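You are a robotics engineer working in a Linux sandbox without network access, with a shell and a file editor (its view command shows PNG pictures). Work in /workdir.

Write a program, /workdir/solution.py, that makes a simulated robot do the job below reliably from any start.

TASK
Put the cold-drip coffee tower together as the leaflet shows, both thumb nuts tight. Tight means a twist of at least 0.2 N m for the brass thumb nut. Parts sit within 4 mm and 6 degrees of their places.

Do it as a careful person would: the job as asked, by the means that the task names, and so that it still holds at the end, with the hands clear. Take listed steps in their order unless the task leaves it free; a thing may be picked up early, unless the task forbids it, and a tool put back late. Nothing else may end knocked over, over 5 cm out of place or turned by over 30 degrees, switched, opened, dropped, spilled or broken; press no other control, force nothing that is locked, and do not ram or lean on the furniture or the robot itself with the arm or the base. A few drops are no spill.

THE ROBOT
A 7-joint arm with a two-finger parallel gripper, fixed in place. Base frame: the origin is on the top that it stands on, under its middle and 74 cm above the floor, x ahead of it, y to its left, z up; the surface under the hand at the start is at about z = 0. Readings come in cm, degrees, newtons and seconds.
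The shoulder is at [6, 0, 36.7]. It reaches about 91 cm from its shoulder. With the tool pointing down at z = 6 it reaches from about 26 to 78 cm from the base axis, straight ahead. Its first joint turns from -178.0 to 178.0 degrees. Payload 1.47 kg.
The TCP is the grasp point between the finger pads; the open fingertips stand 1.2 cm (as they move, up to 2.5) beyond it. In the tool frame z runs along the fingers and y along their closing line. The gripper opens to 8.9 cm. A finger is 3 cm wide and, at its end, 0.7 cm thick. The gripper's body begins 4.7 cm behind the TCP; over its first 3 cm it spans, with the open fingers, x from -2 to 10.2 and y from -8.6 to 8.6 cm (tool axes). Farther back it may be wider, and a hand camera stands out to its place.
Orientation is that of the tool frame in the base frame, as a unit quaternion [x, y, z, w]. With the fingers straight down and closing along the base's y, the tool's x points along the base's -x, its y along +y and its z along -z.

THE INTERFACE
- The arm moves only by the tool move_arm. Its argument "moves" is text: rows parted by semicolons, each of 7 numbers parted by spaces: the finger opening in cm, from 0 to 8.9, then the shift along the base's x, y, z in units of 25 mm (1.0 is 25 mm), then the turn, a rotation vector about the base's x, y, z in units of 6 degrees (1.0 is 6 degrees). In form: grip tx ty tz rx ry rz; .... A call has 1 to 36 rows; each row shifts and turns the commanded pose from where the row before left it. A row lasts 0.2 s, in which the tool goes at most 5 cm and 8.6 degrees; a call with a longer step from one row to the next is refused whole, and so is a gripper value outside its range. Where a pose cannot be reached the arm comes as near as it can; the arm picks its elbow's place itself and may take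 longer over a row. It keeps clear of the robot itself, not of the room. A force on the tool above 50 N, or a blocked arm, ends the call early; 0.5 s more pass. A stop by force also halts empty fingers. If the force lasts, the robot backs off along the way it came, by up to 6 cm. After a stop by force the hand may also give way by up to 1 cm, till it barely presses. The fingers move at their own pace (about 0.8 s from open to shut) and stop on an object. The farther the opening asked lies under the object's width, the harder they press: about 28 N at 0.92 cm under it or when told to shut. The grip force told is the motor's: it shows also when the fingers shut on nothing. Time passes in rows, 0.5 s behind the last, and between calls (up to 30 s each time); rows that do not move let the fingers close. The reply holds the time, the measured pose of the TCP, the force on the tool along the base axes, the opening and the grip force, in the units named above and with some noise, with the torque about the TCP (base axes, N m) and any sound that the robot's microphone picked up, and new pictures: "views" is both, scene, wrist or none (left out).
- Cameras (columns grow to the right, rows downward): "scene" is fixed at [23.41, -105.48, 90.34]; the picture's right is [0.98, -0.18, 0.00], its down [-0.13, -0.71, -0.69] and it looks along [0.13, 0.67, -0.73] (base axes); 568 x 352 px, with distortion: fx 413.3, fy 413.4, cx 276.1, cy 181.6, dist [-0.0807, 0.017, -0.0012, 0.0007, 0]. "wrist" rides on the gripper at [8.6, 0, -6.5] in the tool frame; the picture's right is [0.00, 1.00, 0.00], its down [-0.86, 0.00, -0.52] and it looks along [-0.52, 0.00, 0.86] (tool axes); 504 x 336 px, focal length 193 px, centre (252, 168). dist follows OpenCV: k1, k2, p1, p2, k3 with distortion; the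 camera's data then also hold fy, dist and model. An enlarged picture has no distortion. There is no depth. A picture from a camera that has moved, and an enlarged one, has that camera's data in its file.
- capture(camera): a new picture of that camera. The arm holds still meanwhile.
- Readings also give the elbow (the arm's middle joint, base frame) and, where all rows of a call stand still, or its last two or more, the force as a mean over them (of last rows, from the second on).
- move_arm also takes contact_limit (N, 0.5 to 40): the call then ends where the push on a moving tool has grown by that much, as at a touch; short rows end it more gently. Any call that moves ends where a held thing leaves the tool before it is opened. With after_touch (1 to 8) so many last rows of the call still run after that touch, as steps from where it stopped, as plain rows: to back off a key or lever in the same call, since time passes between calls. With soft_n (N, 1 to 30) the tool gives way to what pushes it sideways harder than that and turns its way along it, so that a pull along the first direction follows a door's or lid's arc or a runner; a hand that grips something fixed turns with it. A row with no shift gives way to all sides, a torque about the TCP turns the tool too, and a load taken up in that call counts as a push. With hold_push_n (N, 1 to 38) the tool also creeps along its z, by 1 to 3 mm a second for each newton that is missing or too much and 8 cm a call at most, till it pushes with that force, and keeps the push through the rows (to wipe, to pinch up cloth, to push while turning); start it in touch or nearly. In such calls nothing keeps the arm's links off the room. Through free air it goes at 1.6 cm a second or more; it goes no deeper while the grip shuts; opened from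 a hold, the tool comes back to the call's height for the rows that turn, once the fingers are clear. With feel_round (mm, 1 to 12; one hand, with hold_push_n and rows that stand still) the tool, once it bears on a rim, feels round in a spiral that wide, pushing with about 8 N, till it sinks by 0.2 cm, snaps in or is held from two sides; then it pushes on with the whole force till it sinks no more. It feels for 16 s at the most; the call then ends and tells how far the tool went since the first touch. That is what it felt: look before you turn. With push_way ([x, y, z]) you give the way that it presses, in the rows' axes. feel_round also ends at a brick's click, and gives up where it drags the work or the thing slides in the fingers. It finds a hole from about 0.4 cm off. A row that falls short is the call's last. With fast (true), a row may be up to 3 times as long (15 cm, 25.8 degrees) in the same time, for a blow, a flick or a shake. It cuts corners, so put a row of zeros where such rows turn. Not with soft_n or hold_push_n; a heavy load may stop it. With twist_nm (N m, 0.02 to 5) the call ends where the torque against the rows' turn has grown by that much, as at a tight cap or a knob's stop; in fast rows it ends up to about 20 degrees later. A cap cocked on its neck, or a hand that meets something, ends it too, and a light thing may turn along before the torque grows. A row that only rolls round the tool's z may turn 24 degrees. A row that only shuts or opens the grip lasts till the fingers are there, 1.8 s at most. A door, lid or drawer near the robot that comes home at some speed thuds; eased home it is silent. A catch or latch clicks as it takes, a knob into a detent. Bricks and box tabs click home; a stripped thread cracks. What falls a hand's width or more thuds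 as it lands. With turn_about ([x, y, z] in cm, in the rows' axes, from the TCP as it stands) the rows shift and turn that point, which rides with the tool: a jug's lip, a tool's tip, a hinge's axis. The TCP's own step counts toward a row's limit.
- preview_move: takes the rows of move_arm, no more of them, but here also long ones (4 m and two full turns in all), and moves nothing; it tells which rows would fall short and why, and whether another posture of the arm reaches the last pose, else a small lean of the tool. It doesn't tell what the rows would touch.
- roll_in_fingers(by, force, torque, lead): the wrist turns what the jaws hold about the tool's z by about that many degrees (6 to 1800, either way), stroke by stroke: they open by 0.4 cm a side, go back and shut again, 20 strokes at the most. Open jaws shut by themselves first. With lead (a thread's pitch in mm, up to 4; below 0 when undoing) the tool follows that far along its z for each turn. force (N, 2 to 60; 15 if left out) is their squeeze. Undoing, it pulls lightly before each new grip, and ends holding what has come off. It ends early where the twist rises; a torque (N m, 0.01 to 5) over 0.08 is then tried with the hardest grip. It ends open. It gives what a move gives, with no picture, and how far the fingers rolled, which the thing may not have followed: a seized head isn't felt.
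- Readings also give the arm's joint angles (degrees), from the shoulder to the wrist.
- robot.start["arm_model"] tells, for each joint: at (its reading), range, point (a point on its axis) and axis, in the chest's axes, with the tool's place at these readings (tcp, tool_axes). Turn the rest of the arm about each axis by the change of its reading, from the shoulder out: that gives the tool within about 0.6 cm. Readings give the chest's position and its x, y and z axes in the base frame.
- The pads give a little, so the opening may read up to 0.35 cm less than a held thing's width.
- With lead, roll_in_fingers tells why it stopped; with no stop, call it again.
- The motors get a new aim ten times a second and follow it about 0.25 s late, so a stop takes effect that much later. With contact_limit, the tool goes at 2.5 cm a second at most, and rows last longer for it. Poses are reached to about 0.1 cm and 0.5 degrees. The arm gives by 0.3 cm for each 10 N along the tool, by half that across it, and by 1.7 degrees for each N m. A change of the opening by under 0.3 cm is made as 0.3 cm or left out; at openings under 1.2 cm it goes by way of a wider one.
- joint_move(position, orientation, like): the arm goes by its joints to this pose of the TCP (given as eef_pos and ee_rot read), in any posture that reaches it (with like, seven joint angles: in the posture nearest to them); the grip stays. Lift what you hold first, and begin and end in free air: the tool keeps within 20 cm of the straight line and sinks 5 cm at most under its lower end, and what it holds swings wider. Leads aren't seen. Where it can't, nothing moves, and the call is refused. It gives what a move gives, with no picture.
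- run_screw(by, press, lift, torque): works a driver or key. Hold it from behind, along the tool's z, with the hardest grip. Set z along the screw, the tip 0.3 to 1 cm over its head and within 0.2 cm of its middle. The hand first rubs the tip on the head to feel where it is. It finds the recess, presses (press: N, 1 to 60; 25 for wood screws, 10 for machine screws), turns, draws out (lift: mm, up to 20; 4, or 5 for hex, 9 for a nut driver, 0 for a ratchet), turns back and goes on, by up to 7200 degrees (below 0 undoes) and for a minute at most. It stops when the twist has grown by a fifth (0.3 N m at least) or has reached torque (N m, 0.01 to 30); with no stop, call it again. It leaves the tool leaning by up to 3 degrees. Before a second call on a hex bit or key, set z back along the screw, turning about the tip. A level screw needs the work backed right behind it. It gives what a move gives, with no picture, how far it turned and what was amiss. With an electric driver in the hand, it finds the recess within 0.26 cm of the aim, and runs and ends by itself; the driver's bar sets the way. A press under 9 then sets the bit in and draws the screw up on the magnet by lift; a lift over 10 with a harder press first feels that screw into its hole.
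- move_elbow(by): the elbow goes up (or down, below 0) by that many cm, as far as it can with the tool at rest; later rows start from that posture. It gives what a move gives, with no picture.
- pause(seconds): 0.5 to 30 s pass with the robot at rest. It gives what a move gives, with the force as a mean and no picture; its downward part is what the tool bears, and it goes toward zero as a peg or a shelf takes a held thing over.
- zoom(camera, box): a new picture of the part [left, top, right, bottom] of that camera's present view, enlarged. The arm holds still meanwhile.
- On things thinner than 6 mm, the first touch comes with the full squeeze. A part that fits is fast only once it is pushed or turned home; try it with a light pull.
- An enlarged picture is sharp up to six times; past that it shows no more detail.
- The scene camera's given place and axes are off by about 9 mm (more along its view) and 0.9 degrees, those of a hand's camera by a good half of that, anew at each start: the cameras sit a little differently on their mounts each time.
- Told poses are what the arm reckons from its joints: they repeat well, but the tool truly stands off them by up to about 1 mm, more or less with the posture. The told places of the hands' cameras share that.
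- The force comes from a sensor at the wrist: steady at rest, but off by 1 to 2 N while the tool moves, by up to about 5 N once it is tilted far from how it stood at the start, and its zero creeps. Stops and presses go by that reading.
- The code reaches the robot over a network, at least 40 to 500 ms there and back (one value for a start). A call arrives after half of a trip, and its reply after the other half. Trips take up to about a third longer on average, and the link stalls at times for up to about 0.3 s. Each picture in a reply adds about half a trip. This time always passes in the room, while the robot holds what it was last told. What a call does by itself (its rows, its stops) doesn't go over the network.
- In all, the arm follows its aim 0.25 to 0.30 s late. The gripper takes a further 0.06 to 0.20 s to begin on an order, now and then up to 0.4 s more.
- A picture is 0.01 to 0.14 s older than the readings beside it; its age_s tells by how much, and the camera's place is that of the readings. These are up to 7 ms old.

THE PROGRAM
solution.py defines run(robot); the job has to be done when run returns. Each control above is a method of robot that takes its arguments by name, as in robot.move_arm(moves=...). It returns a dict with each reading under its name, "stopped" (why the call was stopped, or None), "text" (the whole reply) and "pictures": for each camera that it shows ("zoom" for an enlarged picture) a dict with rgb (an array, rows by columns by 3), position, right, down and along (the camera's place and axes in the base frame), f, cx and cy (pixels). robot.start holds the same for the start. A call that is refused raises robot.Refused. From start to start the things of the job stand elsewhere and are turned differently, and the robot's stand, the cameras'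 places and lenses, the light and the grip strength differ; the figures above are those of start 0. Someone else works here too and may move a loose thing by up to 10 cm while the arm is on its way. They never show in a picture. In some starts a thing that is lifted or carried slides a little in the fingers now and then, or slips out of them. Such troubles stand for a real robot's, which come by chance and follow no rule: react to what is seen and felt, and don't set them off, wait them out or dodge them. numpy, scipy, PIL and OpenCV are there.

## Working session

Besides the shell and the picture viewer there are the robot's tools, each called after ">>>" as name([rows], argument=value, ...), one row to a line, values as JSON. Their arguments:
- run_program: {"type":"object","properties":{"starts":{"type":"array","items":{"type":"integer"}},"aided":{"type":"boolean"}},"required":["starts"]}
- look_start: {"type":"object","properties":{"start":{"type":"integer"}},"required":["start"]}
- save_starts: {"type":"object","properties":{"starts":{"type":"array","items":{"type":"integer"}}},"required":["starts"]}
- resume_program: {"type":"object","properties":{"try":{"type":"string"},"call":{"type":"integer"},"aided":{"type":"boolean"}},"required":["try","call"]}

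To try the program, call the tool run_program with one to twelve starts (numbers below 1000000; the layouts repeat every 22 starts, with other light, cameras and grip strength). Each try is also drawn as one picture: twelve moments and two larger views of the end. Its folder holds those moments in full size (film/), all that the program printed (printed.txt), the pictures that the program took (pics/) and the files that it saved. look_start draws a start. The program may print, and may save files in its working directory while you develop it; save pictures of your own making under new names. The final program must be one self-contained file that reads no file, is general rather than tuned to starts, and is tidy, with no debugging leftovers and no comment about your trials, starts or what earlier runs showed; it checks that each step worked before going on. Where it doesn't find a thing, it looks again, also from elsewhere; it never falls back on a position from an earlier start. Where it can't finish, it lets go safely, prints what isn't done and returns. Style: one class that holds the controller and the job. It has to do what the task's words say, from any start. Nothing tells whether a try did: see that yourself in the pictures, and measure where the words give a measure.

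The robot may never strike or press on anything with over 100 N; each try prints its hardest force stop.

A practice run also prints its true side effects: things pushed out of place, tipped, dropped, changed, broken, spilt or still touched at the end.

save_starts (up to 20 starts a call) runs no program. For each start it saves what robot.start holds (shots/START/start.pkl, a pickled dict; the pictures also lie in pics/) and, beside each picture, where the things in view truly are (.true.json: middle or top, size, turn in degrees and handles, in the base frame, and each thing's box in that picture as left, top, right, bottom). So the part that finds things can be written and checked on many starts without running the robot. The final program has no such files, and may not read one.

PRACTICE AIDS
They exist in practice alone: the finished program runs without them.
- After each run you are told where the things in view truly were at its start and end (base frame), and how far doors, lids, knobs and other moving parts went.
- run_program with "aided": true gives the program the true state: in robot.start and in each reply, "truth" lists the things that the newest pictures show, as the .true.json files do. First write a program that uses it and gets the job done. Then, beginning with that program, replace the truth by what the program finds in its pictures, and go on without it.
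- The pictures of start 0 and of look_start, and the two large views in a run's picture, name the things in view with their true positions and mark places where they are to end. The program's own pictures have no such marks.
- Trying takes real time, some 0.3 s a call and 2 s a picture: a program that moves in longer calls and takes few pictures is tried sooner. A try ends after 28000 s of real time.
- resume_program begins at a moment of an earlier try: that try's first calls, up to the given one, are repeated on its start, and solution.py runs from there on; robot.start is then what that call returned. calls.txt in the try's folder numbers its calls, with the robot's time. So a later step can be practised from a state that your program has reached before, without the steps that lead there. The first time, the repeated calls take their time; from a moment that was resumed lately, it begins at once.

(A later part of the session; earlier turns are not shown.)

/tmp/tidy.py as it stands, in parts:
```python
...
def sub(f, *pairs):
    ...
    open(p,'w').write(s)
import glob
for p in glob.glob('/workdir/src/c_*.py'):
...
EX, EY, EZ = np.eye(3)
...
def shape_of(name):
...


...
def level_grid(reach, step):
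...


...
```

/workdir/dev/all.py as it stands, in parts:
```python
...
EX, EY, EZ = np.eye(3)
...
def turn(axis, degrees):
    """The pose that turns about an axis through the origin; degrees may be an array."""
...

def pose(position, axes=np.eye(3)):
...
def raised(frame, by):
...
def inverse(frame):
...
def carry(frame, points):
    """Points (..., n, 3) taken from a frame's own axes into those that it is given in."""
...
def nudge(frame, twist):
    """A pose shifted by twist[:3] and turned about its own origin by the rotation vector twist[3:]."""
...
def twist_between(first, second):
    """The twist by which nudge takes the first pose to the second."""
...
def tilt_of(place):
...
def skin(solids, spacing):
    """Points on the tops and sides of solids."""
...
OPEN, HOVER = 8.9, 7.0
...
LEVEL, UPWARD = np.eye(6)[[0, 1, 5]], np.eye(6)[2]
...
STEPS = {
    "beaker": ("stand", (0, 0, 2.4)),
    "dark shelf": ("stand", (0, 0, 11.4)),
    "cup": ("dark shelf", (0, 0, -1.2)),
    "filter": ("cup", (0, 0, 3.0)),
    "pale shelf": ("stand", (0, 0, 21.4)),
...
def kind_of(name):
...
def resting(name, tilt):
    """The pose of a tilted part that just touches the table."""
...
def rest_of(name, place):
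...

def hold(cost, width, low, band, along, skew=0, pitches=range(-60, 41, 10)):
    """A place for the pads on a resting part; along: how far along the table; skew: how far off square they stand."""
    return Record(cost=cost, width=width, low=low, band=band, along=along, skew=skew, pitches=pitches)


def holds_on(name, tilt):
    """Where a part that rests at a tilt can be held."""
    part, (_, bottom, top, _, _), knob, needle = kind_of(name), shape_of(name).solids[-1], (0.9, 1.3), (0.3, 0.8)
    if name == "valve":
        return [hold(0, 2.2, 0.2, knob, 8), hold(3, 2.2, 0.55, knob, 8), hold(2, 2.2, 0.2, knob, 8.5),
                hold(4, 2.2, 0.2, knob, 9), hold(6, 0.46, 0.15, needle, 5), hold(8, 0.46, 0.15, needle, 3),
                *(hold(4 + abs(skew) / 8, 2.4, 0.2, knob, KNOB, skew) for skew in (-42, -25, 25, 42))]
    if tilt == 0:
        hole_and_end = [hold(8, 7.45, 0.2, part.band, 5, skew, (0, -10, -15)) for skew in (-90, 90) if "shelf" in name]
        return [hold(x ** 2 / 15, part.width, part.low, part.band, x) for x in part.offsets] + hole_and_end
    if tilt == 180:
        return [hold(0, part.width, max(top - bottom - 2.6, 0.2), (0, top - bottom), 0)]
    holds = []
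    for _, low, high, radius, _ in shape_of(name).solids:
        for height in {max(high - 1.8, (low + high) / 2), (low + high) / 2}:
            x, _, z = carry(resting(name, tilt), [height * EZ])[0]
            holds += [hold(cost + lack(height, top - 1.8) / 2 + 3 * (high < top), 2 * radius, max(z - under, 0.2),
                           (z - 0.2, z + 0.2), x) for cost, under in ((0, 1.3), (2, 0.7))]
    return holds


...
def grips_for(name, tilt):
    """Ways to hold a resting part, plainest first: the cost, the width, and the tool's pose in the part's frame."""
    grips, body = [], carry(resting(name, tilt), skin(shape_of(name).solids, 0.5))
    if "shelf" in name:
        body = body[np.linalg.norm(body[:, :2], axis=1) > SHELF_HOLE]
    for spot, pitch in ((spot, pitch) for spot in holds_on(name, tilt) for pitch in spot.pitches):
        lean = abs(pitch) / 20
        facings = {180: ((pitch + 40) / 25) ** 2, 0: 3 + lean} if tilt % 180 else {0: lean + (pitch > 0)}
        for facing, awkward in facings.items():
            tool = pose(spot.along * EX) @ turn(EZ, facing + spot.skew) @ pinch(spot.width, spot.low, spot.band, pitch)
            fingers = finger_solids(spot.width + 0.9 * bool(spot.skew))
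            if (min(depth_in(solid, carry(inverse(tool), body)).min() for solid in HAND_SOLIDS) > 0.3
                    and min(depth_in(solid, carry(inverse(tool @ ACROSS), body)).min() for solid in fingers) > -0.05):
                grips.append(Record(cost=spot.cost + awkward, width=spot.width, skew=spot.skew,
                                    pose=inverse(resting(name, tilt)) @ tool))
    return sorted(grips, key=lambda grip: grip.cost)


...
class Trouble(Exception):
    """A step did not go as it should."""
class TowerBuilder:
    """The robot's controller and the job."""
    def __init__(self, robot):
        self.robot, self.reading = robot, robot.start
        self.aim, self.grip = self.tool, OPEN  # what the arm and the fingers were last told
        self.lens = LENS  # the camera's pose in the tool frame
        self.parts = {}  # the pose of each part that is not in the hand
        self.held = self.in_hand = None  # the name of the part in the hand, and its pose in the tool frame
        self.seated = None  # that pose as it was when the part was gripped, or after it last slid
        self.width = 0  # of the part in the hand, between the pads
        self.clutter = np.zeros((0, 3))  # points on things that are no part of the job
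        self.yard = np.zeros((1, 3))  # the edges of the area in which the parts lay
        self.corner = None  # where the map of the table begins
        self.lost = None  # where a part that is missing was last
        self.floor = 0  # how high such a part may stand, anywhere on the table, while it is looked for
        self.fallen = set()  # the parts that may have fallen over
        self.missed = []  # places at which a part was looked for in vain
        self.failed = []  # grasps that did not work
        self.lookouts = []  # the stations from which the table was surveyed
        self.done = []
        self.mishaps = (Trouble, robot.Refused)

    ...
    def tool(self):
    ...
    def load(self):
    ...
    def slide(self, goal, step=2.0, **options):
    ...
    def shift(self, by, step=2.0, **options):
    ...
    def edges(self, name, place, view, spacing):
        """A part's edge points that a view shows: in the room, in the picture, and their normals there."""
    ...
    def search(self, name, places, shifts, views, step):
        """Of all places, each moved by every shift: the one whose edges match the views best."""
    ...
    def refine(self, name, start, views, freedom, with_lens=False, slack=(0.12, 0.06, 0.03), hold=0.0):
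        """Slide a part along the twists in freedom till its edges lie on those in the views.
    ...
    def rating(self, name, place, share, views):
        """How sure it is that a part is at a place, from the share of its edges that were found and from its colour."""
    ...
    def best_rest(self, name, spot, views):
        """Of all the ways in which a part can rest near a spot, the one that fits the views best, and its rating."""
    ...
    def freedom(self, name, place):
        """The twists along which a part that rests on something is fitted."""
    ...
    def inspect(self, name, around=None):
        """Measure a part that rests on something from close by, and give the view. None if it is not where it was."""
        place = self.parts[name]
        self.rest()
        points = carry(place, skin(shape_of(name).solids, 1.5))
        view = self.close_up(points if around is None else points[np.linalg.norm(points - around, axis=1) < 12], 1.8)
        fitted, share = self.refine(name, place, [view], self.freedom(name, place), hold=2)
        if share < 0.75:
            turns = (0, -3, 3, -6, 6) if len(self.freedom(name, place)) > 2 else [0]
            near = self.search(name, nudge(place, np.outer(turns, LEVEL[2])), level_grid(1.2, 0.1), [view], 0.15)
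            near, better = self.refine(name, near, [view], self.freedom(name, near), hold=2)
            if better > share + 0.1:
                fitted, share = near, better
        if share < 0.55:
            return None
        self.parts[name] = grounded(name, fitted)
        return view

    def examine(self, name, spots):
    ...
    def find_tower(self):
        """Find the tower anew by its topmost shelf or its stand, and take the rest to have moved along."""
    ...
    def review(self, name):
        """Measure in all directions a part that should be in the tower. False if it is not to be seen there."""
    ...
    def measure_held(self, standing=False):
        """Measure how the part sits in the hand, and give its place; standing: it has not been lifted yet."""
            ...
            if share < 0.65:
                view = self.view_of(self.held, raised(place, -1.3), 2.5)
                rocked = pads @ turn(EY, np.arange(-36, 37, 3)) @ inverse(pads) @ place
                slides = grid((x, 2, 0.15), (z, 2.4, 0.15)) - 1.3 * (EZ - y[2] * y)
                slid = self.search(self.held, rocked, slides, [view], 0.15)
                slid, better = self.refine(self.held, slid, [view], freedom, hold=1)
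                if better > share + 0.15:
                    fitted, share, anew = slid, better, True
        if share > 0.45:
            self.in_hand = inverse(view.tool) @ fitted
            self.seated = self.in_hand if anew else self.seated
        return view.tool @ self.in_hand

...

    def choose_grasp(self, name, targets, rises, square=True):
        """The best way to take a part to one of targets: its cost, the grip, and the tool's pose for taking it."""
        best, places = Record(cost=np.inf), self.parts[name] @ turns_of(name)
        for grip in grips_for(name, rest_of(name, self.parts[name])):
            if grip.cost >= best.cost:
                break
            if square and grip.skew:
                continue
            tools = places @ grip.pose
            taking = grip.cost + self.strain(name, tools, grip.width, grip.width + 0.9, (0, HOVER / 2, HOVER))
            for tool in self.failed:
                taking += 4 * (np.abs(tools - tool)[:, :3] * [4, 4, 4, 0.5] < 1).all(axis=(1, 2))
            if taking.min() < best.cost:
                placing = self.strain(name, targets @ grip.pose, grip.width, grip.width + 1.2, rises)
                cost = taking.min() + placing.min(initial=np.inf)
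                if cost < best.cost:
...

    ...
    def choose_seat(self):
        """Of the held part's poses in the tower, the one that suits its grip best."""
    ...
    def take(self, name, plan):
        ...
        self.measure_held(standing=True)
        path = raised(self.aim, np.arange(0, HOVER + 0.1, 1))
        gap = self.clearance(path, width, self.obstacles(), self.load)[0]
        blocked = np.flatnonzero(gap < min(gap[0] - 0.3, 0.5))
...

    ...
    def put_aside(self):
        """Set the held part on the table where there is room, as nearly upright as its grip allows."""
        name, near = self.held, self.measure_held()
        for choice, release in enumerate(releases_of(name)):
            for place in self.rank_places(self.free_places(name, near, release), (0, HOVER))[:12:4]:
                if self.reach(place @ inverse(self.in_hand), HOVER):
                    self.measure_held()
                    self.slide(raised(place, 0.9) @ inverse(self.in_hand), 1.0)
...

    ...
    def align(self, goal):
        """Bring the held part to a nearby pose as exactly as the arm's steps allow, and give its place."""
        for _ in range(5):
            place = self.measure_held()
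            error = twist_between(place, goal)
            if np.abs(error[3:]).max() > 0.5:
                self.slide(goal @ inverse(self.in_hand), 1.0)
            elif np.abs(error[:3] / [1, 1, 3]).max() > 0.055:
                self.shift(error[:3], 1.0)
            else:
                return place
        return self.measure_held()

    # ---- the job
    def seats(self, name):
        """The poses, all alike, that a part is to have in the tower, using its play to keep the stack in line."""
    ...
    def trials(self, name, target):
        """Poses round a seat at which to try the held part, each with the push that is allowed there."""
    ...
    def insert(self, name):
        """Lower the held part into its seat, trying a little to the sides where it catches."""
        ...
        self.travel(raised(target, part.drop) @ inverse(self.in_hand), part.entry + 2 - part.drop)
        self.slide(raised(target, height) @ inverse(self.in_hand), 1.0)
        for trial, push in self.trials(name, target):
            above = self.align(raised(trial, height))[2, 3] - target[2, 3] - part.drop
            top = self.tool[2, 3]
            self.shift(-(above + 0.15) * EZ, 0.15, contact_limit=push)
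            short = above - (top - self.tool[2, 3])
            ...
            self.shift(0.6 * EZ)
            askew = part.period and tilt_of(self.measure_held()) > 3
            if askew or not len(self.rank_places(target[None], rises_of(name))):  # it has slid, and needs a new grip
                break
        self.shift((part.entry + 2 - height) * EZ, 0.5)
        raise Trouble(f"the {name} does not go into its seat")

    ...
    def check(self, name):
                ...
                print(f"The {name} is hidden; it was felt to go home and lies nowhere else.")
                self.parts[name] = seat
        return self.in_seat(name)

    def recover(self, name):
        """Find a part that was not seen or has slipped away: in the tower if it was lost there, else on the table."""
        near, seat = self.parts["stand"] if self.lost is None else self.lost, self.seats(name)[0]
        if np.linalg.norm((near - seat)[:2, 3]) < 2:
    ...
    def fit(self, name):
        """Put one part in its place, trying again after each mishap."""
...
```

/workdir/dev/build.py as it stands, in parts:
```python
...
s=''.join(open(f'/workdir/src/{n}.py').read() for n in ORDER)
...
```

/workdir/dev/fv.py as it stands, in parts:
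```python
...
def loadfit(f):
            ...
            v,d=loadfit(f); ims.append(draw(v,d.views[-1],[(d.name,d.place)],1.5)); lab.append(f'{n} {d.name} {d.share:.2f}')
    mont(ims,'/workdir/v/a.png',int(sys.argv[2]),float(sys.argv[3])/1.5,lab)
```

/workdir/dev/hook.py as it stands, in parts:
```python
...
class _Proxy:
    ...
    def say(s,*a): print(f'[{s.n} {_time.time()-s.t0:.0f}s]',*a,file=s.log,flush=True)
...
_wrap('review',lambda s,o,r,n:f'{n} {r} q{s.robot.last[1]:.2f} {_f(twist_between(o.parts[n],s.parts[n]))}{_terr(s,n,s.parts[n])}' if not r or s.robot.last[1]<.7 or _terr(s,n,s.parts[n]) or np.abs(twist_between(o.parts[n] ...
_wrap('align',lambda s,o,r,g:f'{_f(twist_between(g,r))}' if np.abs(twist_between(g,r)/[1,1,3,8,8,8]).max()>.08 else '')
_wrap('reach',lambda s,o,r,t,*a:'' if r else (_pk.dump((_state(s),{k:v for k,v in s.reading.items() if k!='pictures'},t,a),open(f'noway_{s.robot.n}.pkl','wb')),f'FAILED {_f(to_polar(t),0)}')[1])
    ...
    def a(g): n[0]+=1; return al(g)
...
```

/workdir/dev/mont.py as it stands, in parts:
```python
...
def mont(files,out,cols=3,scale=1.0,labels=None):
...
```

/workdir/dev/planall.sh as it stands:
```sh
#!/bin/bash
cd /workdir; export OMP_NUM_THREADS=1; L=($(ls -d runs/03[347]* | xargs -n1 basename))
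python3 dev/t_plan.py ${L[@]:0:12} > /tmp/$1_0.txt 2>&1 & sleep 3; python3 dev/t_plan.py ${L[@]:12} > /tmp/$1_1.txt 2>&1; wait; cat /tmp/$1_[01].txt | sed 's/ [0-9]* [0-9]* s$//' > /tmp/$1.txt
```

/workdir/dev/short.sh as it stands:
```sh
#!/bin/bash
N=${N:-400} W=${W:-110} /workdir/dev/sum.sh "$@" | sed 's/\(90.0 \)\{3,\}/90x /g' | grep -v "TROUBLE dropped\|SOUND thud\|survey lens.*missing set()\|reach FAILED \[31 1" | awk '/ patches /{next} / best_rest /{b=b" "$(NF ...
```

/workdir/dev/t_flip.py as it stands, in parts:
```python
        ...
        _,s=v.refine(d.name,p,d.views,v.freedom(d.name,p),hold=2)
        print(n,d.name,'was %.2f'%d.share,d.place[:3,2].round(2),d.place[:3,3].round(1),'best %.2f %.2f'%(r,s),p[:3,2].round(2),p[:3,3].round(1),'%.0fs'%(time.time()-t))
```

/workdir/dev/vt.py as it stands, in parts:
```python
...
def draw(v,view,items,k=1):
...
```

```bash
cd /workdir; cat > /tmp/e1.py <<'E'
exec(open('/tmp/tidy.py').read().split('import glob')[0])
sub('job',
('''def hold(cost, width, low, band, along, skew=0, pitches=range(-60, 41, 10)):
    """A place for the pads on a resting part; along: how far along the table; skew: how far off square they stand."""
    return Record(cost=cost, width=width, low=low, band=band, along=along, skew=skew, pitches=pitches)
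''','''def hold(cost, width, low, band, along, skew=0, pitches=range(-60, 41, 10), steady=True):
    """A place for the pads on a resting part.

    along: how far along the table; skew: how far off square they stand; steady: whether the part can be fitted so
    """
    return Record(cost=cost, width=width, low=low, band=band, along=along, skew=skew, pitches=pitches,
                  steady=steady and not skew)
'''),
('''        return [hold(x ** 2 / 15, part.width, part.low, part.band, x) for x in part.offsets] + hole_and_end
''','''        across = [hold(x ** 2 / 12, part.width, part.low, part.band, x, steady=abs(x) < 5) for x in part.offsets]
        return across + hole_and_end
'''),
("width=spot.width, skew=spot.skew,","width=spot.width, steady=spot.steady,"))
sub('c_plan',
("rises, square=True):","rises, steady=True):"),
("if square and grip.skew:","if steady and not grip.steady:"))
sub('c_head',
('''        self.width = 0  # of''','''        self.recognised = True  # whether it looked as it should when it was last measured
        self.width = 0  # of'''))
sub('c_look',
('''        if share < 0.75:
            turns = (0, -3, 3, -6, 6) if len(self.freedom(name, place)) > 2 else [0]
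            near = self.search(name, nudge(place, np.outer(turns, LEVEL[2])), level_grid(1.2, 0.1), [view], 0.15)
            near, better = self.refine(name, near, [view], self.freedom(name, near), hold=2)
            if better > share + 0.1:
                fitted, share = near, better
''','''        if share < 0.75:
            turns = (0, -3, 3, -6, 6) if len(self.freedom(name, place)) > 2 else [0]
            others = [self.search(name, nudge(place, np.outer(turns, LEVEL[2])), level_grid(1.2, 0.1), [view], 0.15)]
            if name in self.fallen - {"valve", *self.done}:  # it may lie end for end, or upside down
                under = np.r_[points[:, :2].mean(axis=0), place[2, 3] - resting(name, rest_of(name, place))[2, 3]]
                others.append(self.best_rest(name, under, [view])[0])
            for other in others:
                other, better = self.refine(name, other, [view], self.freedom(name, other), hold=2)
                if better > share + 0.1:
                    fitted, share = other, better
'''),
('''        if share > 0.45:
            self.in_hand''','''        self.recognised = share > 0.45
        if self.recognised:
            self.in_hand'''))
sub('c_job',
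('''        path = raised(self.aim, np.arange(0, HOVER + 0.1, 1))
''','''        threaded = "shelf" in name and np.linalg.norm((place - self.parts["stand"])[:2, 3]) < 2
        lift = max(HOVER, threaded * (shape_of("stand").height + 2 - place[2, 3]))
        path = raised(self.aim, np.arange(0, lift + 0.1, 1))
'''),
('''        """Bring the held part to a nearby pose as exactly as the arm's steps allow, and give its place."""
        for _ in range(5):
            place = self.measure_held()
            error = twist_between(place, goal)
            if np.abs(error[3:]).max() > 0.5:
                self.slide(goal @ inverse(self.in_hand), 1.0)
            elif np.abs(error[:3] / [1, 1, 3]).max() > 0.055:
                self.shift(error[:3], 1.0)
            else:
                return place
        return self.measure_held()
''','''        """Bring the held part to a nearby pose as exactly as the arm's steps allow. Its place, or None if it binds."""
        for _ in range(5):
            place = self.measure_held()
            error = twist_between(place, goal)
            if np.abs(error[3:]).max() > 0.5:
                free = self.slide(goal @ inverse(self.in_hand), 1.0, contact_limit=7)
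            elif np.abs(error[:3] / [1, 1, 3]).max() > 0.055:
                free = self.shift(error[:3], 1.0, contact_limit=7)
            else:
                return place
            if not free:
                return None
        return self.measure_held()
'''),
('''        self.measure_held()
        target, height = self.choose_seat(), part.entry + 0.6
''','''        self.measure_held()
        if name in self.fallen and not self.recognised:
            raise Trouble(f"the {name} does not sit in the fingers as it should")
        target, height = self.choose_seat(), part.entry + 0.6
'''),
('''        self.slide(raised(target, height) @ inverse(self.in_hand), 1.0)
        for trial, push in self.trials(name, target):
            above = self.align(raised(trial, height))[2, 3] - target[2, 3] - part.drop
            top = self.tool[2, 3]
''','''        self.slide(raised(target, height) @ inverse(self.in_hand), 1.0, contact_limit=7)
        for trial, push in self.trials(name, target):
            if (place := self.align(raised(trial, height))) is None:
                break
            above, top = place[2, 3] - target[2, 3] - part.drop, self.tool[2, 3]
'''),
("tilt_of(self.measure_held()) > 3","tilt_of(self.measure_held()) > 1.5"),
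("self.shift((part.entry + 2 - height) * EZ, 0.5)","self.shift(max(part.entry + 2 - height, 1) * EZ, 0.5)"),
('''            self.parts[name] = seat
            self.shift(HOVER * EZ)
            if self.review(name):
''','''            self.parts[name] = seat
            self.shift(HOVER * EZ)
            self.find_tower()
            self.parts[name] = self.seats(name)[0]
            if self.review(name):
'''))
E
python3 /tmp/e1.py; sed -i "s/_wrap('align',lambda s,o,r,g:f'/_wrap('align',lambda s,o,r,g:'BINDS' if r is None else f'/" dev/hook.py; grep -n "_wrap('align'" dev/hook.py | cut -c1-220; grep -n "skew" src/*.py dev/hook.py dev/t_*.py | cut -c1-90; python3 dev/build.py; python3 dev/undefined.py; awk 'length>120' src/*.py; cat dev/build.py; cat dev/x_drop3.py | head -40
```

```text
69:_wrap('align',lambda s,o,r,g:'BINDS' if r is None else f'{_f(twist_between(g,r))}' if np.abs(twist_between(g,r)/[1,1,3,8,8,8]).max()>.08 else '')
src/c_job.py:192:            askew = part.period and tilt_of(self.measure_held()) > 1.5
src/c_job.py:193:            if askew or not len(self.rank_places(target[None], rises_of(n
src/job.py:102:def hold(cost, width, low, band, along, skew=0, pitches=range(-60, 41, 10),
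src/job.py:105:    along: how far along the table; skew: how far off square they stand; st
src/job.py:107:    return Record(cost=cost, width=width, low=low, band=band, along=along, 
src/job.py:108:                  steady=steady and not skew)
src/job.py:117:                *(hold(4 + abs(skew) / 8, 2.4, 0.2, knob, KNOB, skew) for s
src/job.py:119:        hole_and_end = [hold(8, 7.45, 0.2, part.band, 5, skew, (0, -10, -15
src/job.py:143:            tool = pose(spot.along * EX) @ turn(EZ, facing + spot.skew) @ p
src/job.py:144:            fingers = finger_solids(spot.width + 0.9 * bool(spot.skew))
dev/t_shelfgrips.py:11:                if g.skew: continue
dev/t_v0.py:4:print(collections.Counter((g.width,g.skew) for g in grips_for('valve',82.5))
dev/t_v0.py:7:    t0=time.time(); p=v.plan_detour('valve'); print(p.cost,p.grip.skew,p.gri
undefined set()
unused top {'run'}
unused methods set()
unknown self. set()
import sys
ORDER=('geo','hand','job','c_head','c_motion','c_vision','c_find','c_look','c_plan','c_job')
s=''.join(open(f'/workdir/src/{n}.py').read() for n in ORDER)
if sys.argv[1:]!=['final']:
    s+='\n'+open('/workdir/dev/hook.py').read()
    for f in sys.argv[1:]: s+='\n'+open(f).read()
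open('/workdir/solution.py','w').write(s)
# experiment: let parts fall once
_take=TowerBuilder.take; _dropped=set()
def _take2(s,name,plan):
    r=_take(s,name,plan)
    rng=np.random.default_rng(int(abs(s.tool[0,3])*1000))
    if r and name not in _dropped and (_dropped.add(name) or rng.random()<(.9 if name in('beaker','cup','tank') else .35)):
        if rng.random()<.65:
            place=s.free_places(name,s.measure_held(),np.eye(4))[0]; h,t=rng.uniform(3,14),rng.uniform(20,65)*('shelf' not in name)
            for k in range(6):
                tool=raised(place,h+2*k)@turn(EZ,rng.uniform(0,360))@turn(EY,t)@(resting(name,82.5) if name=='valve' else np.eye(4))@inverse(s.in_hand)
                if len(s.with_room(tool)) and s.reach(s.with_room(tool)[0]): break
        s.rest(); at=s.tool@s.in_hand; w=s.width; s.held=None; s.set_grip(w+1.5); s.call('pause',seconds=2); s.robot.capture(camera='scene')
        ts=[t for t in s.robot.truth if _NAMES.get(t['name'])==name.rstrip(' 12') and t['centre'][2]<20]
        s.robot.say('DROP',name,_f(at[:3,3],0),f'tilt {tilt_of(at):.0f} ->',[(t['centre'],t.get('tilt',0)) for t in ts])
        s.lost=at; s.fallen.add(name); raise Trouble('dropped')
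    return r
TowerBuilder.take=_take2
```

```bash
cd /workdir; cat > dev/t_insp.py <<'E'
import sys; sys.path.insert(0,'/workdir/dev')
from fv import *
run=sys.argv[1]
for n in sys.argv[2:]:
    for f in sorted(glob.glob(f'/workdir/runs/{run}/fit/{int(n):04d}_*')):
        v,d=loadfit(f); v.fallen={d.name}; v.done=[]; v.rest=lambda:None; v.close_up=lambda *a:d.views[-1]; v.parts[d.name]=d.place
        r=v.inspect(d.name); p=v.parts[d.name]
        print(n,d.name,'was %.2f'%d.share,d.place[:3,2].round(2),d.place[:3,3].round(1),bool(r),p[:3,2].round(2),p[:3,3].round(1))
print(shape_of('stand').height)
E
python3 dev/t_insp.py 046_start64 294 327 359 364; sed -i 's/if g.skew: continue/if not g.steady: continue/' dev/t_shelfgrips.py; cp /tmp/pl*.txt /tmp/ 2>/dev/null; ls -t /tmp/*.txt | head -12; dev/planall.sh p11; grep -A3 -B1 "shelf" /tmp/p11.txt | grep "start\|shelf" | cut -c1-110 | awk '/^start/{s=$2; next} {print s,$0}'
```

```text
294 cup was 0.36 [ 0.16 -0.99  0.  ] [  6.6 -13.8   2.5] True [-0.16  0.99  0.  ] [  8.3 -24.1   2.5]
327 cup was 0.46 [ 0.16 -0.99  0.  ] [  6.7 -14.2   2.5] False [ 0.16 -0.99  0.  ] [  6.7 -14.2   2.5]
359 cup was 0.67 [ 0.16 -0.99  0.  ] [  6.7 -14.1   2.5] True [ 0.16 -0.99  0.  ] [  6.7 -14.1   2.5]
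364 cup was 0.68 [ 0.16 -0.99  0.  ] [  6.7 -14.1   2.5] True [ 0.15 -0.99  0.  ] [  6.7 -14.1   2.5]
24.2
/tmp/a1.txt
/tmp/a0.txt
/tmp/new5_0.txt
/tmp/new5_1.txt
/tmp/new4_1.txt
/tmp/new4_0.txt
/tmp/new3_1.txt
/tmp/new3_0.txt
/tmp/new2_1.txt
/tmp/new2_0.txt
/tmp/new_1.txt
/tmp/new_0.txt
033_start20   dark shelf  8.5 pick [19 -29 3 -6 19 -162] w5.6 grip [4.3 0.0 2.8]
033_start25   dark shelf  11.6 pick [80 19 3 3 -30 6] w5.6 grip [4.3 0.0 2.9]
033_start29   dark shelf DETOUR(17) 2.0 pick [75 -26 3 14 -14 46] w5.6 grip [-1.5 0.0 2.8]
033_start29   dark shelf  5.0 pick [66 -33 3 -0 -0 18] w5.6 grip [2.6 0.0 2.4]
033_start49   dark shelf DETOUR(13) 0.9 pick [73 -33 3 -6 -8 -37] w5.6 grip [-1.4 0.0 2.7]
033_start49   dark shelf  4.7 pick [66 -28 3 -0 -0 58] w5.6 grip [2.6 0.0 2.4]
034_start42   dark shelf  8.2 pick [20 -28 3 -6 19 -162] w5.6 grip [4.3 0.0 2.8]
034_start43   dark shelf  7.4 pick [60 -27 2 -0 0 -16] w5.6 grip [2.6 0.0 2.4]
034_start44   dark shelf DETOUR(13) 2.5 pick [22 -24 3 -10 17 29] w5.6 grip [1.5 0.0 2.8]
034_start44   dark shelf  4.9 pick [33 -54 3 -0 0 -6] w5.6 grip [2.6 0.0 2.4]
037_start37   dark shelf DETOUR(33) 2.9 pick [74 6 3 18 -8 66] w5.6 grip [-1.5 0.0 2.8]
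037_start37   dark shelf  5.2 pick [65 17 3 10 2 103] w5.6 grip [2.5 0.0 2.7]
```

```bash
cd /workdir; cat > /tmp/e2.py <<'E'
exec(open('/tmp/tidy.py').read().split('import glob')[0])
sub('c_look',
('''            for other in others:
                other, better = self.refine(name, other, [view], self.freedom(name, other), hold=2)
                if better > share + 0.1:
                    fitted, share = other, better
''','''            fits = [self.refine(name, other, [view], self.freedom(name, other), hold=2) for other in others]
            other, better = max(fits, key=lambda fit: fit[1])
            if better > share + 0.1:
                fitted, share = other, better
'''))
E
python3 /tmp/e2.py; python3 dev/build.py; python3 dev/t_insp.py 046_start64 294 327 359 364
cat > dev/x_redo.py <<'E'
# experiment: pretend that some parts are not home the first time
_check=TowerBuilder.check; _faked=set(); _inseat=TowerBuilder.in_seat
def _check2(s,name):
    r=_check(s,name)
    if r and name in ('dark shelf','pale shelf','cup','filter','tank','lid') and name not in _faked:
        _faked.add(name); s._lie=name; s.robot.say('FAKE not home',name); return False
    return r
def _inseat2(s,name,rise=0):
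    if getattr(s,'_lie',None)==name: s._lie=None; return False
    return _inseat(s,name,rise)
TowerBuilder.check=_check2; TowerBuilder.in_seat=_inseat2
E
python3 dev/build.py dev/x_redo.py; rm -f dev/resume; ls dev/resume* 2>/dev/null; cat dev/rs.sh
```

```text
294 cup was 0.36 [ 0.16 -0.99  0.  ] [  6.6 -13.8   2.5] True [-0.16  0.99  0.  ] [  8.3 -24.1   2.5]
327 cup was 0.46 [ 0.16 -0.99  0.  ] [  6.7 -14.2   2.5] False [ 0.16 -0.99  0.  ] [  6.7 -14.2   2.5]
359 cup was 0.67 [ 0.16 -0.99  0.  ] [  6.7 -14.1   2.5] True [ 0.16 -0.99  0.  ] [  6.7 -14.1   2.5]
364 cup was 0.68 [ 0.16 -0.99  0.  ] [  6.7 -14.1   2.5] True [ 0.15 -0.99  0.  ] [  6.7 -14.1   2.5]
24.2
#!/bin/bash
# rs.sh RUN CKGLOB: point dev/resume at a checkpoint and tell the call number
f=$(ls /workdir/runs/$1/ck_*$2.pkl | head -1); echo $f > /workdir/dev/resume; n=$(basename $f | cut -d_ -f2)
echo $f; grep "^\[$n .*=====" /workdir/runs/$1/log.txt; echo "refused before: $(awk -v n=$n '/REFUSED/{gsub(/\[/,"",$1); if ($1+0<=n) c++} END{print c+0}' /workdir/runs/$1/log.txt)"; grep -E "^ *($((n-2))|$((n-1))|$n)\b" /workdir/runs/$1/calls.txt | cut -c1-90
```

```bash
cd /workdir; cat > /tmp/t.py <<'E'
import sys; sys.path.insert(0,'/workdir/dev')
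from fv import *
v,d=loadfit(glob.glob('/workdir/runs/046_start64/fit/0327_*')[0]); v.fallen={'cup'}; v.parts['cup']=d.place
pts=carry(d.place,skin(shape_of('cup').solids,1.5)); print(pts.mean(0), d.place[2,3], resting('cup',90)[2,3])
for u in (pts.mean(0)*[1,1,0], carry(d.place,[3.7*EZ])[0]*[1,1,0],carry(d.place,[5*EZ])[0]*[1,1,0]):
    p,r=v.best_rest('cup',u,d.views); print(u.round(1),r,p[:3,2].round(2),p[:3,3].round(2),v.refine('cup',p,d.views,v.freedom('cup',p),hold=2)[1])
print(shape_of('cup').solids)
E
python3 /tmp/t.py
```

```text
[  7.27657971 -18.04936126   2.5       ] 2.4999999999999996 2.4999999999999996
[  7.3 -18.    0. ] 0.545945119450687 [-0.04 -0.93  0.37] [  7.16 -17.56   1.34] 0.4730762635171201
[  7.2 -17.8   0. ] 0.7261878179939657 [-0.15  0.99  0.  ] [  8.23 -24.08   2.5 ] 0.6232832258455645
[  7.4 -19.1   0. ] 0.7260570206444341 [-0.15  0.99  0.  ] [  8.23 -24.08   2.5 ] 0.6238256898151676
[(0, 0, 0.8, 1.4, 0), (0, 0.8, 2.6, 1.7, 0), (0, 2.6, 7.41, 2.5, 0)]
```

```bash
cd /workdir; sed -n '/^def _dump/,/^_wrap(.find/p' dev/hook.py | cut -c1-220; grep "_wrap('best_rest'" dev/hook.py | cut -c1-250; ls runs/*/rest_*.pkl | wc -l; ls dev/t_*.py | tr '\n' ' '
```

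```text
def _dump(s,tag,name,views,**k):
    vs=[Record(**{**v.__dict__,'image':cv2.imencode('.png',v.image.astype(np.uint8))[1],'fields':{}}) for v in views]
    _pk.dump(dict(name=name,views=vs,state=_state(s),truth=s.robot.truth,**k),open(f'{tag}_{s.robot.n:04d}_{name.replace(" ","")}.pkl','wb'))
_wrap('find',lambda s,o,r,n,views,maps:_dump(s,'find',n,views,place=r) if s.lost is not None else '')
_wrap('best_rest',lambda s,o,r,n,spot,views:(_dump(s,'rest',n,views,spot=spot,place=r[0]),f'{n} q{r[1]:.2f} tilt {tilt_of(r[0]):.0f} views {len(views)}')[1])
268
dev/t_b.py dev/t_c1.py dev/t_c2.py dev/t_carry.py dev/t_cl.py dev/t_cl2.py dev/t_cov.py dev/t_find.py dev/t_find2.py dev/t_find3.py dev/t_find4.py dev/t_find5.py dev/t_flip.py dev/t_gap.py dev/t_held.py dev/t_held2.py dev/t_hit.py dev/t_ik.py dev/t_ins.py dev/t_insp.py dev/t_null.py dev/t_off.py dev/t_p2.py dev/t_pl.py dev/t_plan.py dev/t_pole.py dev/t_ref.py dev/t_roll.py dev/t_s.py dev/t_shares.py dev/t_shelfgrips.py dev/t_side.py dev/t_st.py dev/t_syn.py dev/t_v.py dev/t_v0.py dev/t_v13.py dev/t_vs.py dev/t_w.py dev/t_way.py 
```

```bash
cd /workdir; cat > dev/t_rest.py <<'E'
import sys; sys.path.insert(0,'/workdir/dev')
from fv import *
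import time
def best2(self,name,spot,views):
    half, rated = shape_of(name).height / 2, []
    reach = np.clip(half, 1.2, 3)
    for tilt in kind_of(name).tilts:
        rest = pose(-half * np.sin(np.radians(tilt)) * EX) @ resting(name, tilt)
        places = pose(spot) @ turn(EZ, np.arange(0, 360 if tilt % 180 else 1, 5)) @ rest
        for some in np.array_split(places, 12 if tilt % 180 else 1):
            place = self.search(name, some, level_grid(1.2*reach, reach / 12), views, reach / 10)
            freedom = self.freedom(name, place)
            place, share = self.refine(name, place, views, freedom, slack=(0.25, 0.12, 0.06, 0.04))
            rated.append((place, self.rating(name, place, share, views)))
    return max(rated, key=lambda pair: pair[1])
fs=sorted(glob.glob('/workdir/runs/0[34]*/rest_*.pkl'))[int(sys.argv[1])::2]
n=0; T=[0,0]
for f in fs:
    d=pickle.load(open(f,'rb'))
    if d['name'] not in ('cup','tank','beaker','filter','lid','nut 1','nut 2'): continue
    v,d=loadfit(f); t=time.time()
    try: p,r=v.best_rest(d.name,d.spot,d.views)
    except Exception as e: print('ERR',e); continue
    if r<0.3: continue
    t1=time.time(); p2,r2=best2(v,d.name,d.spot,d.views); n+=1; T[0]+=t1-t; T[1]+=time.time()-t1
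    if abs(r2-r)>0.04 or (p[:3,2]@p2[:3,2]<0.9 and max(r,r2)>.5): print(f[14:].replace('/rest',''),len(d.views),'%.2f %.2f'%(r,r2),'t%.0f t%.0f'%(tilt_of(p),tilt_of(p2)),'dot %.2f'%(p[:3,2]@p2[:3,2]),flush=True)
print(n,np.round(T))
E
export OMP_NUM_THREADS=1; timeout 560 python3 dev/t_rest.py 0 > /tmp/r0.txt 2>&1 & timeout 560 python3 dev/t_rest.py 1 > /tmp/r1.txt 2>&1; wait; cat /tmp/r0.txt /tmp/r1.txt | cut -c1-100
```

```text
(no output)
```

```bash
cd /workdir; cat /tmp/r0.txt /tmp/r1.txt | head; ls runs/0[34]*/rest_*.pkl | sed 's/.*_//' | sort | uniq -c; ls runs/0[34]*/rest_*.pkl | cut -c6-8 | uniq -c | tr '\n' ' '; export OMP_NUM_THREADS=1; python3 - <<'E'
import sys; sys.path.insert(0,'/workdir/dev'); sys.argv=['x','0']
src=open('/workdir/dev/t_rest.py').read().split('fs=sorted')[0]; exec(src)
for f in sorted(glob.glob('/workdir/runs/046_start64/rest_*cup.pkl')):
    v,d=loadfit(f); t=time.time(); p,r=v.best_rest(d.name,d.spot,d.views); t1=time.time(); p2,r2=best2(v,d.name,d.spot,d.views)
    print(d.spot.round(1),len(d.views),'%.2f %.2f'%(r,r2),p[:3,2].round(2),p2[:3,2].round(2),round(t1-t),round(time.time()-t1))
E
```

```text
     46 beaker.pkl
     58 cup.pkl
      2 filter.pkl
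     14 lid.pkl
      9 nut1.pkl
      8 nut2.pkl
    114 tank.pkl
      4 030       2 031      69 037      99 041      70 042       2 045       5 046 [  7.2 -19.2   0. ] 3 0.69 0.70 [ 0.16 -0.99  0.  ] [ 0.16 -0.99  0.  ] 4 6
[  7.2 -19.2   0. ] 3 0.73 0.73 [ 0.16 -0.99  0.  ] [ 0.16 -0.99  0.  ] 4 6
[  7.2 -19.2   0. ] 3 0.70 0.70 [ 0.16 -0.99  0.  ] [ 0.16 -0.99  0.  ] 4 6
```

```bash
cd /workdir; export OMP_NUM_THREADS=1; python3 - <<'E'
import sys; sys.path.insert(0,'/workdir/dev')
from fv import *
v,d=loadfit(glob.glob('/workdir/runs/046_start64/fit/0327_*')[0]); v.fallen={'cup'}
T,_=v.best_rest('cup',np.array([7.4,-19.1,0]),d.views)
ims=[];lab=[]
for f in sorted(glob.glob('/workdir/runs/046_start64/rest_*cup.pkl'))[:1]:
    v,d=loadfit(f)
    for P in (d.place,T):
        p,s=v.refine('cup',P,d.views,LEVEL,slack=(0.25, 0.12, 0.06, 0.04)); print(round(s,2),round(v.rating('cup',p,s,d.views),2),[len(v.edges('cup',p,w,0.2)[0]) for w in d.views],[round(v.refine('cup',p,[w],LEVEL,slack=(0.04,),hold=50)[1],2) for w in d.views])
        for w in d.views: ims.append(draw(v,w,[('cup',p)],1.5)); lab.append('%.2f'%s)
mont(ims,'/workdir/v/a.png',3,0.6,lab)
E
```

```text
0.69 0.69 [156, 181, 125] [0.74, 0.69, 0.74]
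0.75 0.67 [185, 194, 171] [0.81, 0.78, 0.71]
```

View /workdir/v/a.png

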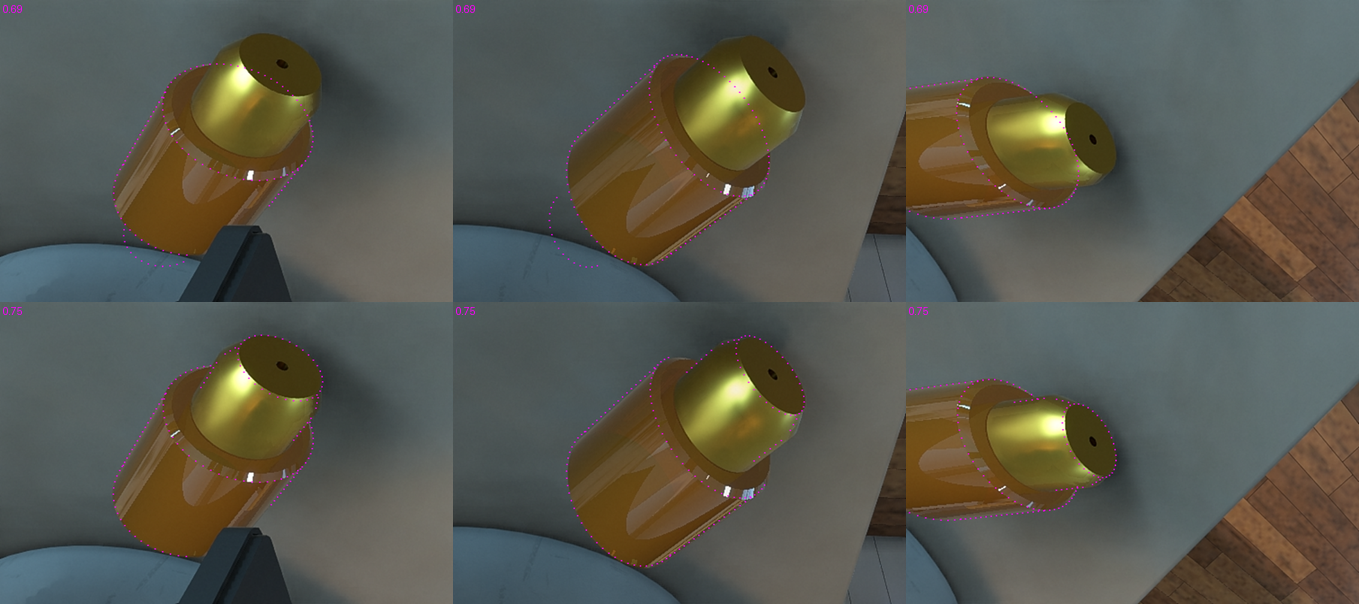

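```bash
cd /workdir; cat > dev/t_rest2.py <<'E'
import sys; sys.path.insert(0,'/workdir/dev')
from fv import *
def cands(self,name,spot,views):
    half, rated = shape_of(name).height / 2, []
    reach = np.clip(half, 1.2, 3)
    for tilt in kind_of(name).tilts:
        rest = pose(-half * np.sin(np.radians(tilt)) * EX) @ resting(name, tilt)
        places = pose(spot) @ turn(EZ, np.arange(0, 360 if tilt % 180 else 1, 10)) @ rest
        for some in np.array_split(places, 9 if tilt % 180 else 1):
            place = self.search(name, some, level_grid(reach, reach / 10), views, reach / 10)
            place, share = self.refine(name, place, views, self.freedom(name, place), slack=(0.25, 0.12, 0.06, 0.04))
            rated.append((place, share, self.rating(name, place, share, views) if share>.3 else share-.3, sum(len(self.edges(name,place,w,0.2)[0]) for w in views)))
    return rated
out={}
for f in sorted(glob.glob('/workdir/runs/0[34]*/rest_*.pkl'))[int(sys.argv[1])::2]:
    v,d=loadfit(f)
    if d.name not in STEPS or 'shelf' in d.name or d.name=='valve': continue
    out[f]=(d.name,d.truth,cands(v,d.name,d.spot,d.views)); pickle.dump(out,open(f'/tmp/cands{sys.argv[1]}.pkl','wb'))
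print('done')
E
export OMP_NUM_THREADS=1; python3 dev/t_rest2.py 0 > /tmp/r0.txt 2>&1 & python3 dev/t_rest2.py 1 > /tmp/r1.txt 2>&1; wait; cat /tmp/r0.txt /tmp/r1.txt; grep -n "^_NAMES" dev/hook.py | cut -c1-300
```

```text
done
done
3:_NAMES={'coffee tower stand':'stand','clear beaker':'beaker','dark shelf':'dark shelf','amber grounds cup':'cup','coffee filter':'filter','pale shelf':'pale shelf','blue water tank':'tank','wooden tank lid':'lid','brass drip valve':'valve','brass thumb nut':'nut','wooden valve holder':'holder'}
```

```bash
cd /workdir; cat > /tmp/t.py <<'E'
import sys; sys.path.insert(0,'/workdir/dev')
from fv import *
D={**pickle.load(open('/tmp/cands0.pkl','rb')),**pickle.load(open('/tmp/cands1.pkl','rb'))}
rules={'rating':lambda c,m:c[2],'share':lambda c,m:c[1],'mix':lambda c,m:c[1]+.3*(c[2]-c[1]),
 'rat+n':lambda c,m:c[2]+0.3*np.log(c[3]/m+1e-3),'mix+n':lambda c,m:c[1]+.4*(c[2]-c[1])+0.2*np.log(c[3]/m+1e-3),'mix+n4':lambda c,m:c[1]+.4*(c[2]-c[1])+0.4*np.log(c[3]/m+1e-3),'mix+n1':lambda c,m:c[1]+.4*(c[2]-c[1])+0.1*np.log(c[3]/m+1e-3)}
N={'beaker':'clear beaker','cup':'amber grounds cup','filter':'coffee filter','tank':'blue water tank','lid':'wooden tank lid','nut':'brass thumb nut'}
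for f,(name,truth,cs) in sorted(D.items()):
    m=max(c[3] for c in cs)+1; pick={k:max(range(len(cs)),key=lambda i:r(cs[i],m)) for k,r in rules.items()}
    mid=lambda c:carry(c[0],[shape_of(name).height/2*EZ])[0]
    same=lambda a,b:np.linalg.norm(mid(a)-mid(b))<.5 and (a[0][:3,2]@b[0][:3,2]>.9)
    base=cs[pick['rating']]
    if max(c[2] for c in cs)<.5: continue
    if all(same(base,cs[i]) for i in pick.values()): continue
    ts=[t for t in truth or [] if t['name']==N[name.rstrip(' 12')]]
    def d(c): return 's%.2f r%.2f n%d t%.0f'%(c[1],c[2],c[3],tilt_of(c[0]))+(' e%.1f'%min(np.linalg.norm(mid(c)-t['centre']) for t in ts) if ts else '')
    print(f[14:].replace('/rest','').replace('start','')[:-4],d(base),'|',' | '.join(','.join(k for k in pick if pick[k]==i)+' '+d(cs[i]) for i in set(pick.values()) if not same(base,cs[i])),[t.get('tilt') for t in ts])
print(len(D))
E
python3 /tmp/t.py | cut -c1-190
```

```text
042_7_0607_nut2 s0.85 r0.85 n222 t0 e0.1 | mix+n4 s0.73 r0.73 n329 t180 e0.1 [0, 0]
046_64_0289_cup s0.69 r0.69 n462 t90 | share,mix,rat+n,mix+n,mix+n4,mix+n1 s0.75 r0.67 n550 t90 []
046_64_0322_cup s0.73 r0.73 n462 t90 | share,mix,mix+n,mix+n4,mix+n1 s0.77 r0.65 n551 t90 []
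046_64_0354_cup s0.70 r0.70 n460 t90 | share,mix,mix+n,mix+n4,mix+n1 s0.74 r0.64 n548 t90 []
251
```

```bash
cd /workdir; cat > /tmp/e3.py <<'E'
exec(open('/tmp/tidy.py').read().split('import glob')[0])
sub('c_find',
("half, rated = shape_of(name).height / 2, []","half, fits = shape_of(name).height / 2, []"),
('''                freedom = self.freedom(name, place)
                place, share = self.refine(name, place, views, freedom, slack=(0.25, 0.12, 0.06, 0.04))
                rated.append((place, self.rating(name, place, share, views)))
        return max(rated, key=lambda pair: pair[1])
''','''                fits.append(self.refine(name, place, views, self.freedom(name, place), slack=(0.25, 0.12, 0.06, 0.04)))
        place, share = max(fits, key=lambda fit: fit[1])
        return place, self.rating(name, place, share, views)
'''))
E
python3 /tmp/e3.py; python3 dev/build.py; python3 dev/t_insp.py 046_start64 294 327; awk 'length>120' src/*.py; python3 dev/build.py dev/x_redo.py
```

```text
294 cup was 0.36 [ 0.16 -0.99  0.  ] [  6.6 -13.8   2.5] True [-0.16  0.99  0.  ] [  8.3 -24.1   2.5]
327 cup was 0.46 [ 0.16 -0.99  0.  ] [  6.7 -14.2   2.5] False [ 0.16 -0.99  0.  ] [  6.7 -14.2   2.5]
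24.2
```

>>> run_program(starts=[37,20], aided=true)

```text
start 37: the program ran to its end; ended at 1635 s after 844 calls; force stops 0; side effects: none; picture: runs/047_start37/film.png
truly, at the start (base frame, cm): coffee tower stand middle [45.9, 4.3, 12.1], turned -159.0 degrees; clear beaker middle [68.9, 18.4, 3.4], turned 30.0 degrees; dark shelf middle [79.8, 8.8, 0.7], turned -108.0 degrees; amber grounds cup middle [48.6, 20.5, 3.7], turned 19.0 degrees; coffee filter middle [59.8, 18.7, 3.0], turned 22.0 degrees; pale shelf middle [23.0, -1.5, 0.7], turned 159.0 degrees; blue water tank middle [28.0, 15.3, 4.6], turned -129.0 degrees; wooden tank lid middle [17.9, 12.5, 1.0], turned 81.0 degrees; brass drip valve middle [41.4, 20.6, 0.7], turned 161.0 degrees; brass thumb nut middle [25.1, 25.3, 0.8], turned 15.0 degrees; brass thumb nut middle [66.6, 9.4, 0.8], turned 166.0 degrees; wooden valve holder middle [17.0, 24.5, 2.0], turned -175.0 degrees
truly, at the end (base frame, cm): coffee tower stand middle [45.9, 4.4, 12.1], turned -159.0 degrees; clear beaker middle [45.9, 4.3, 5.8], turned -10.0 degrees; dark shelf middle [45.9, 4.4, 12.1], turned 20.0 degrees; amber grounds cup middle [46.0, 4.4, 13.9], turned -24.0 degrees; pale shelf middle [45.9, 4.3, 22.1], turned -159.0 degrees; blue water tank middle [45.9, 4.3, 24.8], turned -46.0 degrees; wooden tank lid middle [45.9, 4.4, 29.7], turned 35.0 degrees; brass drip valve middle [45.9, 4.3, 27.8], turned -36.0 degrees; brass thumb nut middle [52.2, 6.8, 23.6], turned 149.0 degrees
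Trying again: the dark shelf is not home.
Trying again: the cup is not home.
Trying again: the filter is not home.
Trying again: the pale shelf is not home.
Trying again: the tank is not home.
Trying again: the lid is not home.
The tower is together and both nuts are tight.

start 20: the program ran to its end; ended at 1678 s after 934 calls; force stops 0; side effects: none; picture: runs/047_start20/film.png
truly, at the start (base frame, cm): coffee tower stand middle [39.9, -33.6, 12.1], turned -39.0 degrees; clear beaker middle [22.0, -34.5, 3.4], turned 81.0 degrees; dark shelf middle [27.4, -10.1, 0.7], turned 170.0 degrees; amber grounds cup middle [7.1, -20.4, 3.7], turned 10.0 degrees; coffee filter middle [16.2, -28.9, 3.0], turned -136.0 degrees; pale shelf middle [69.0, -44.0, 0.7], turned -67.0 degrees; blue water tank middle [28.6, -46.2, 4.6], turned 63.0 degrees; wooden tank lid middle [41.5, -52.9, 1.0], turned 154.0 degrees; brass drip valve middle [54.2, -53.6, 0.7], turned 162.0 degrees; brass thumb nut middle [56.3, -31.2, 0.8], turned 148.0 degrees; brass thumb nut middle [50.8, -24.2, 0.8], turned -86.0 degrees; leaflet middle [37.0, 16.2, 13.3], turned -37.0 degrees
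truly, at the end (base frame, cm): coffee tower stand middle [39.9, -33.6, 12.1], turned -39.0 degrees; clear beaker middle [40.0, -33.6, 5.8], turned 66.0 degrees; dark shelf middle [39.9, -33.6, 12.1], turned 141.0 degrees; amber grounds cup middle [39.9, -33.6, 13.9], turned 31.0 degrees; coffee filter middle [39.9, -33.6, 16.2], turned -102.0 degrees; pale shelf middle [39.9, -33.5, 22.1], turned -39.0 degrees; blue water tank middle [39.9, -33.6, 24.8], turned 72.0 degrees; wooden tank lid middle [39.9, -33.6, 29.7], turned -149.0 degrees; brass drip valve middle [39.9, -33.6, 27.8], turned -125.0 degrees; brass thumb nut middle [34.6, -29.3, 23.6], turned 162.0 degrees; brass thumb nut middle [45.2, -37.8, 23.6], turned -61.0 degrees
Trying again: the dark shelf is not home.
Trying again: the cup is not home.
Trying again: the filter is not home.
Trying again: the pale shelf is not home.
Trying again: the tank is not home.
Trying again: the lid is not home.
The tower is together and both nuts are tight.
```

```bash
cd /workdir; H=50 dev/short.sh 047 | grep -v "=\|FAKE\|take .* True" | cut -c1-120 | head -30; python3 dev/build.py
```

```text
## 047_start20
      gpick
90 REFUSED joint_move [-102 -15 86 167 21 38 152] from [-57 -17 30 133 2 83 160]
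93 REFUSED joint_move [-102 -15 86 167 21 38 152] from [-54 -7 32 158 2 49 165]
96 REFUSED joint_move [-102 -15 86 167 21 38 152] from [-54 -5 32 166 -0 38 167]
119 reach FAILED [19 -29 3 -6 19 -162]
119 take dark shelf False F0.1
      g-6
141   stopped: row 8: touch [35.11, -14.01, 2.64]
143 put_aside dark shelf at [31 -26 0]
      gpick
      gpick
221 inspect cup False q0.07 [0.00 0 0] TRUTH-ERR [5.2 -3.8 0.0] tilt 0
234 relocate cup [1.7 -16.6 0.0] tilt 0
234 take cup False F0.0
      g-160]
250 measure_held q0.72 [-0.06 -0.01 -0.06 0 -1.39 0] w4.91
257 measure_held q0.61 [-0.02 0.01 0.01 0 0.02 0] w4.91
259   stopped: row 7: touch [35.92, -13.64, 7.18]
261 put_aside cup at [33 -25 0]
      g[48
848 inspect tank True q0.68 [-0.01 0 0]
886 measure_held q0.74 [-0.11 0.08 0.16 0 -1.45 0] w2.16
891 measure_held q0.76 [0.17 -0.01 -0.11 0 1.09 0] w2.16 TRUTH-ERR [0.2 -0.3 0.1] tilt 0
894 measure_held q0.75 [-0.15 0.01 0.10 0 -0.98 0] w2.16
906 align [-0.18 0.05 0.06 0.45 0.82 0]
913 measure_held q0.76 [0.12 0 -0.06 0 0.80 0] w2.16 TRUTH-ERR [0.2 -0.3 0.1] tilt 2
922 measure_held q0.77 [-0.14 0.01 0.08 0 -1.01 0] w2.16
925 align [0.13 -0.09 0.06 -0.26 -0.74 0.04]
929 insert tries 2
```

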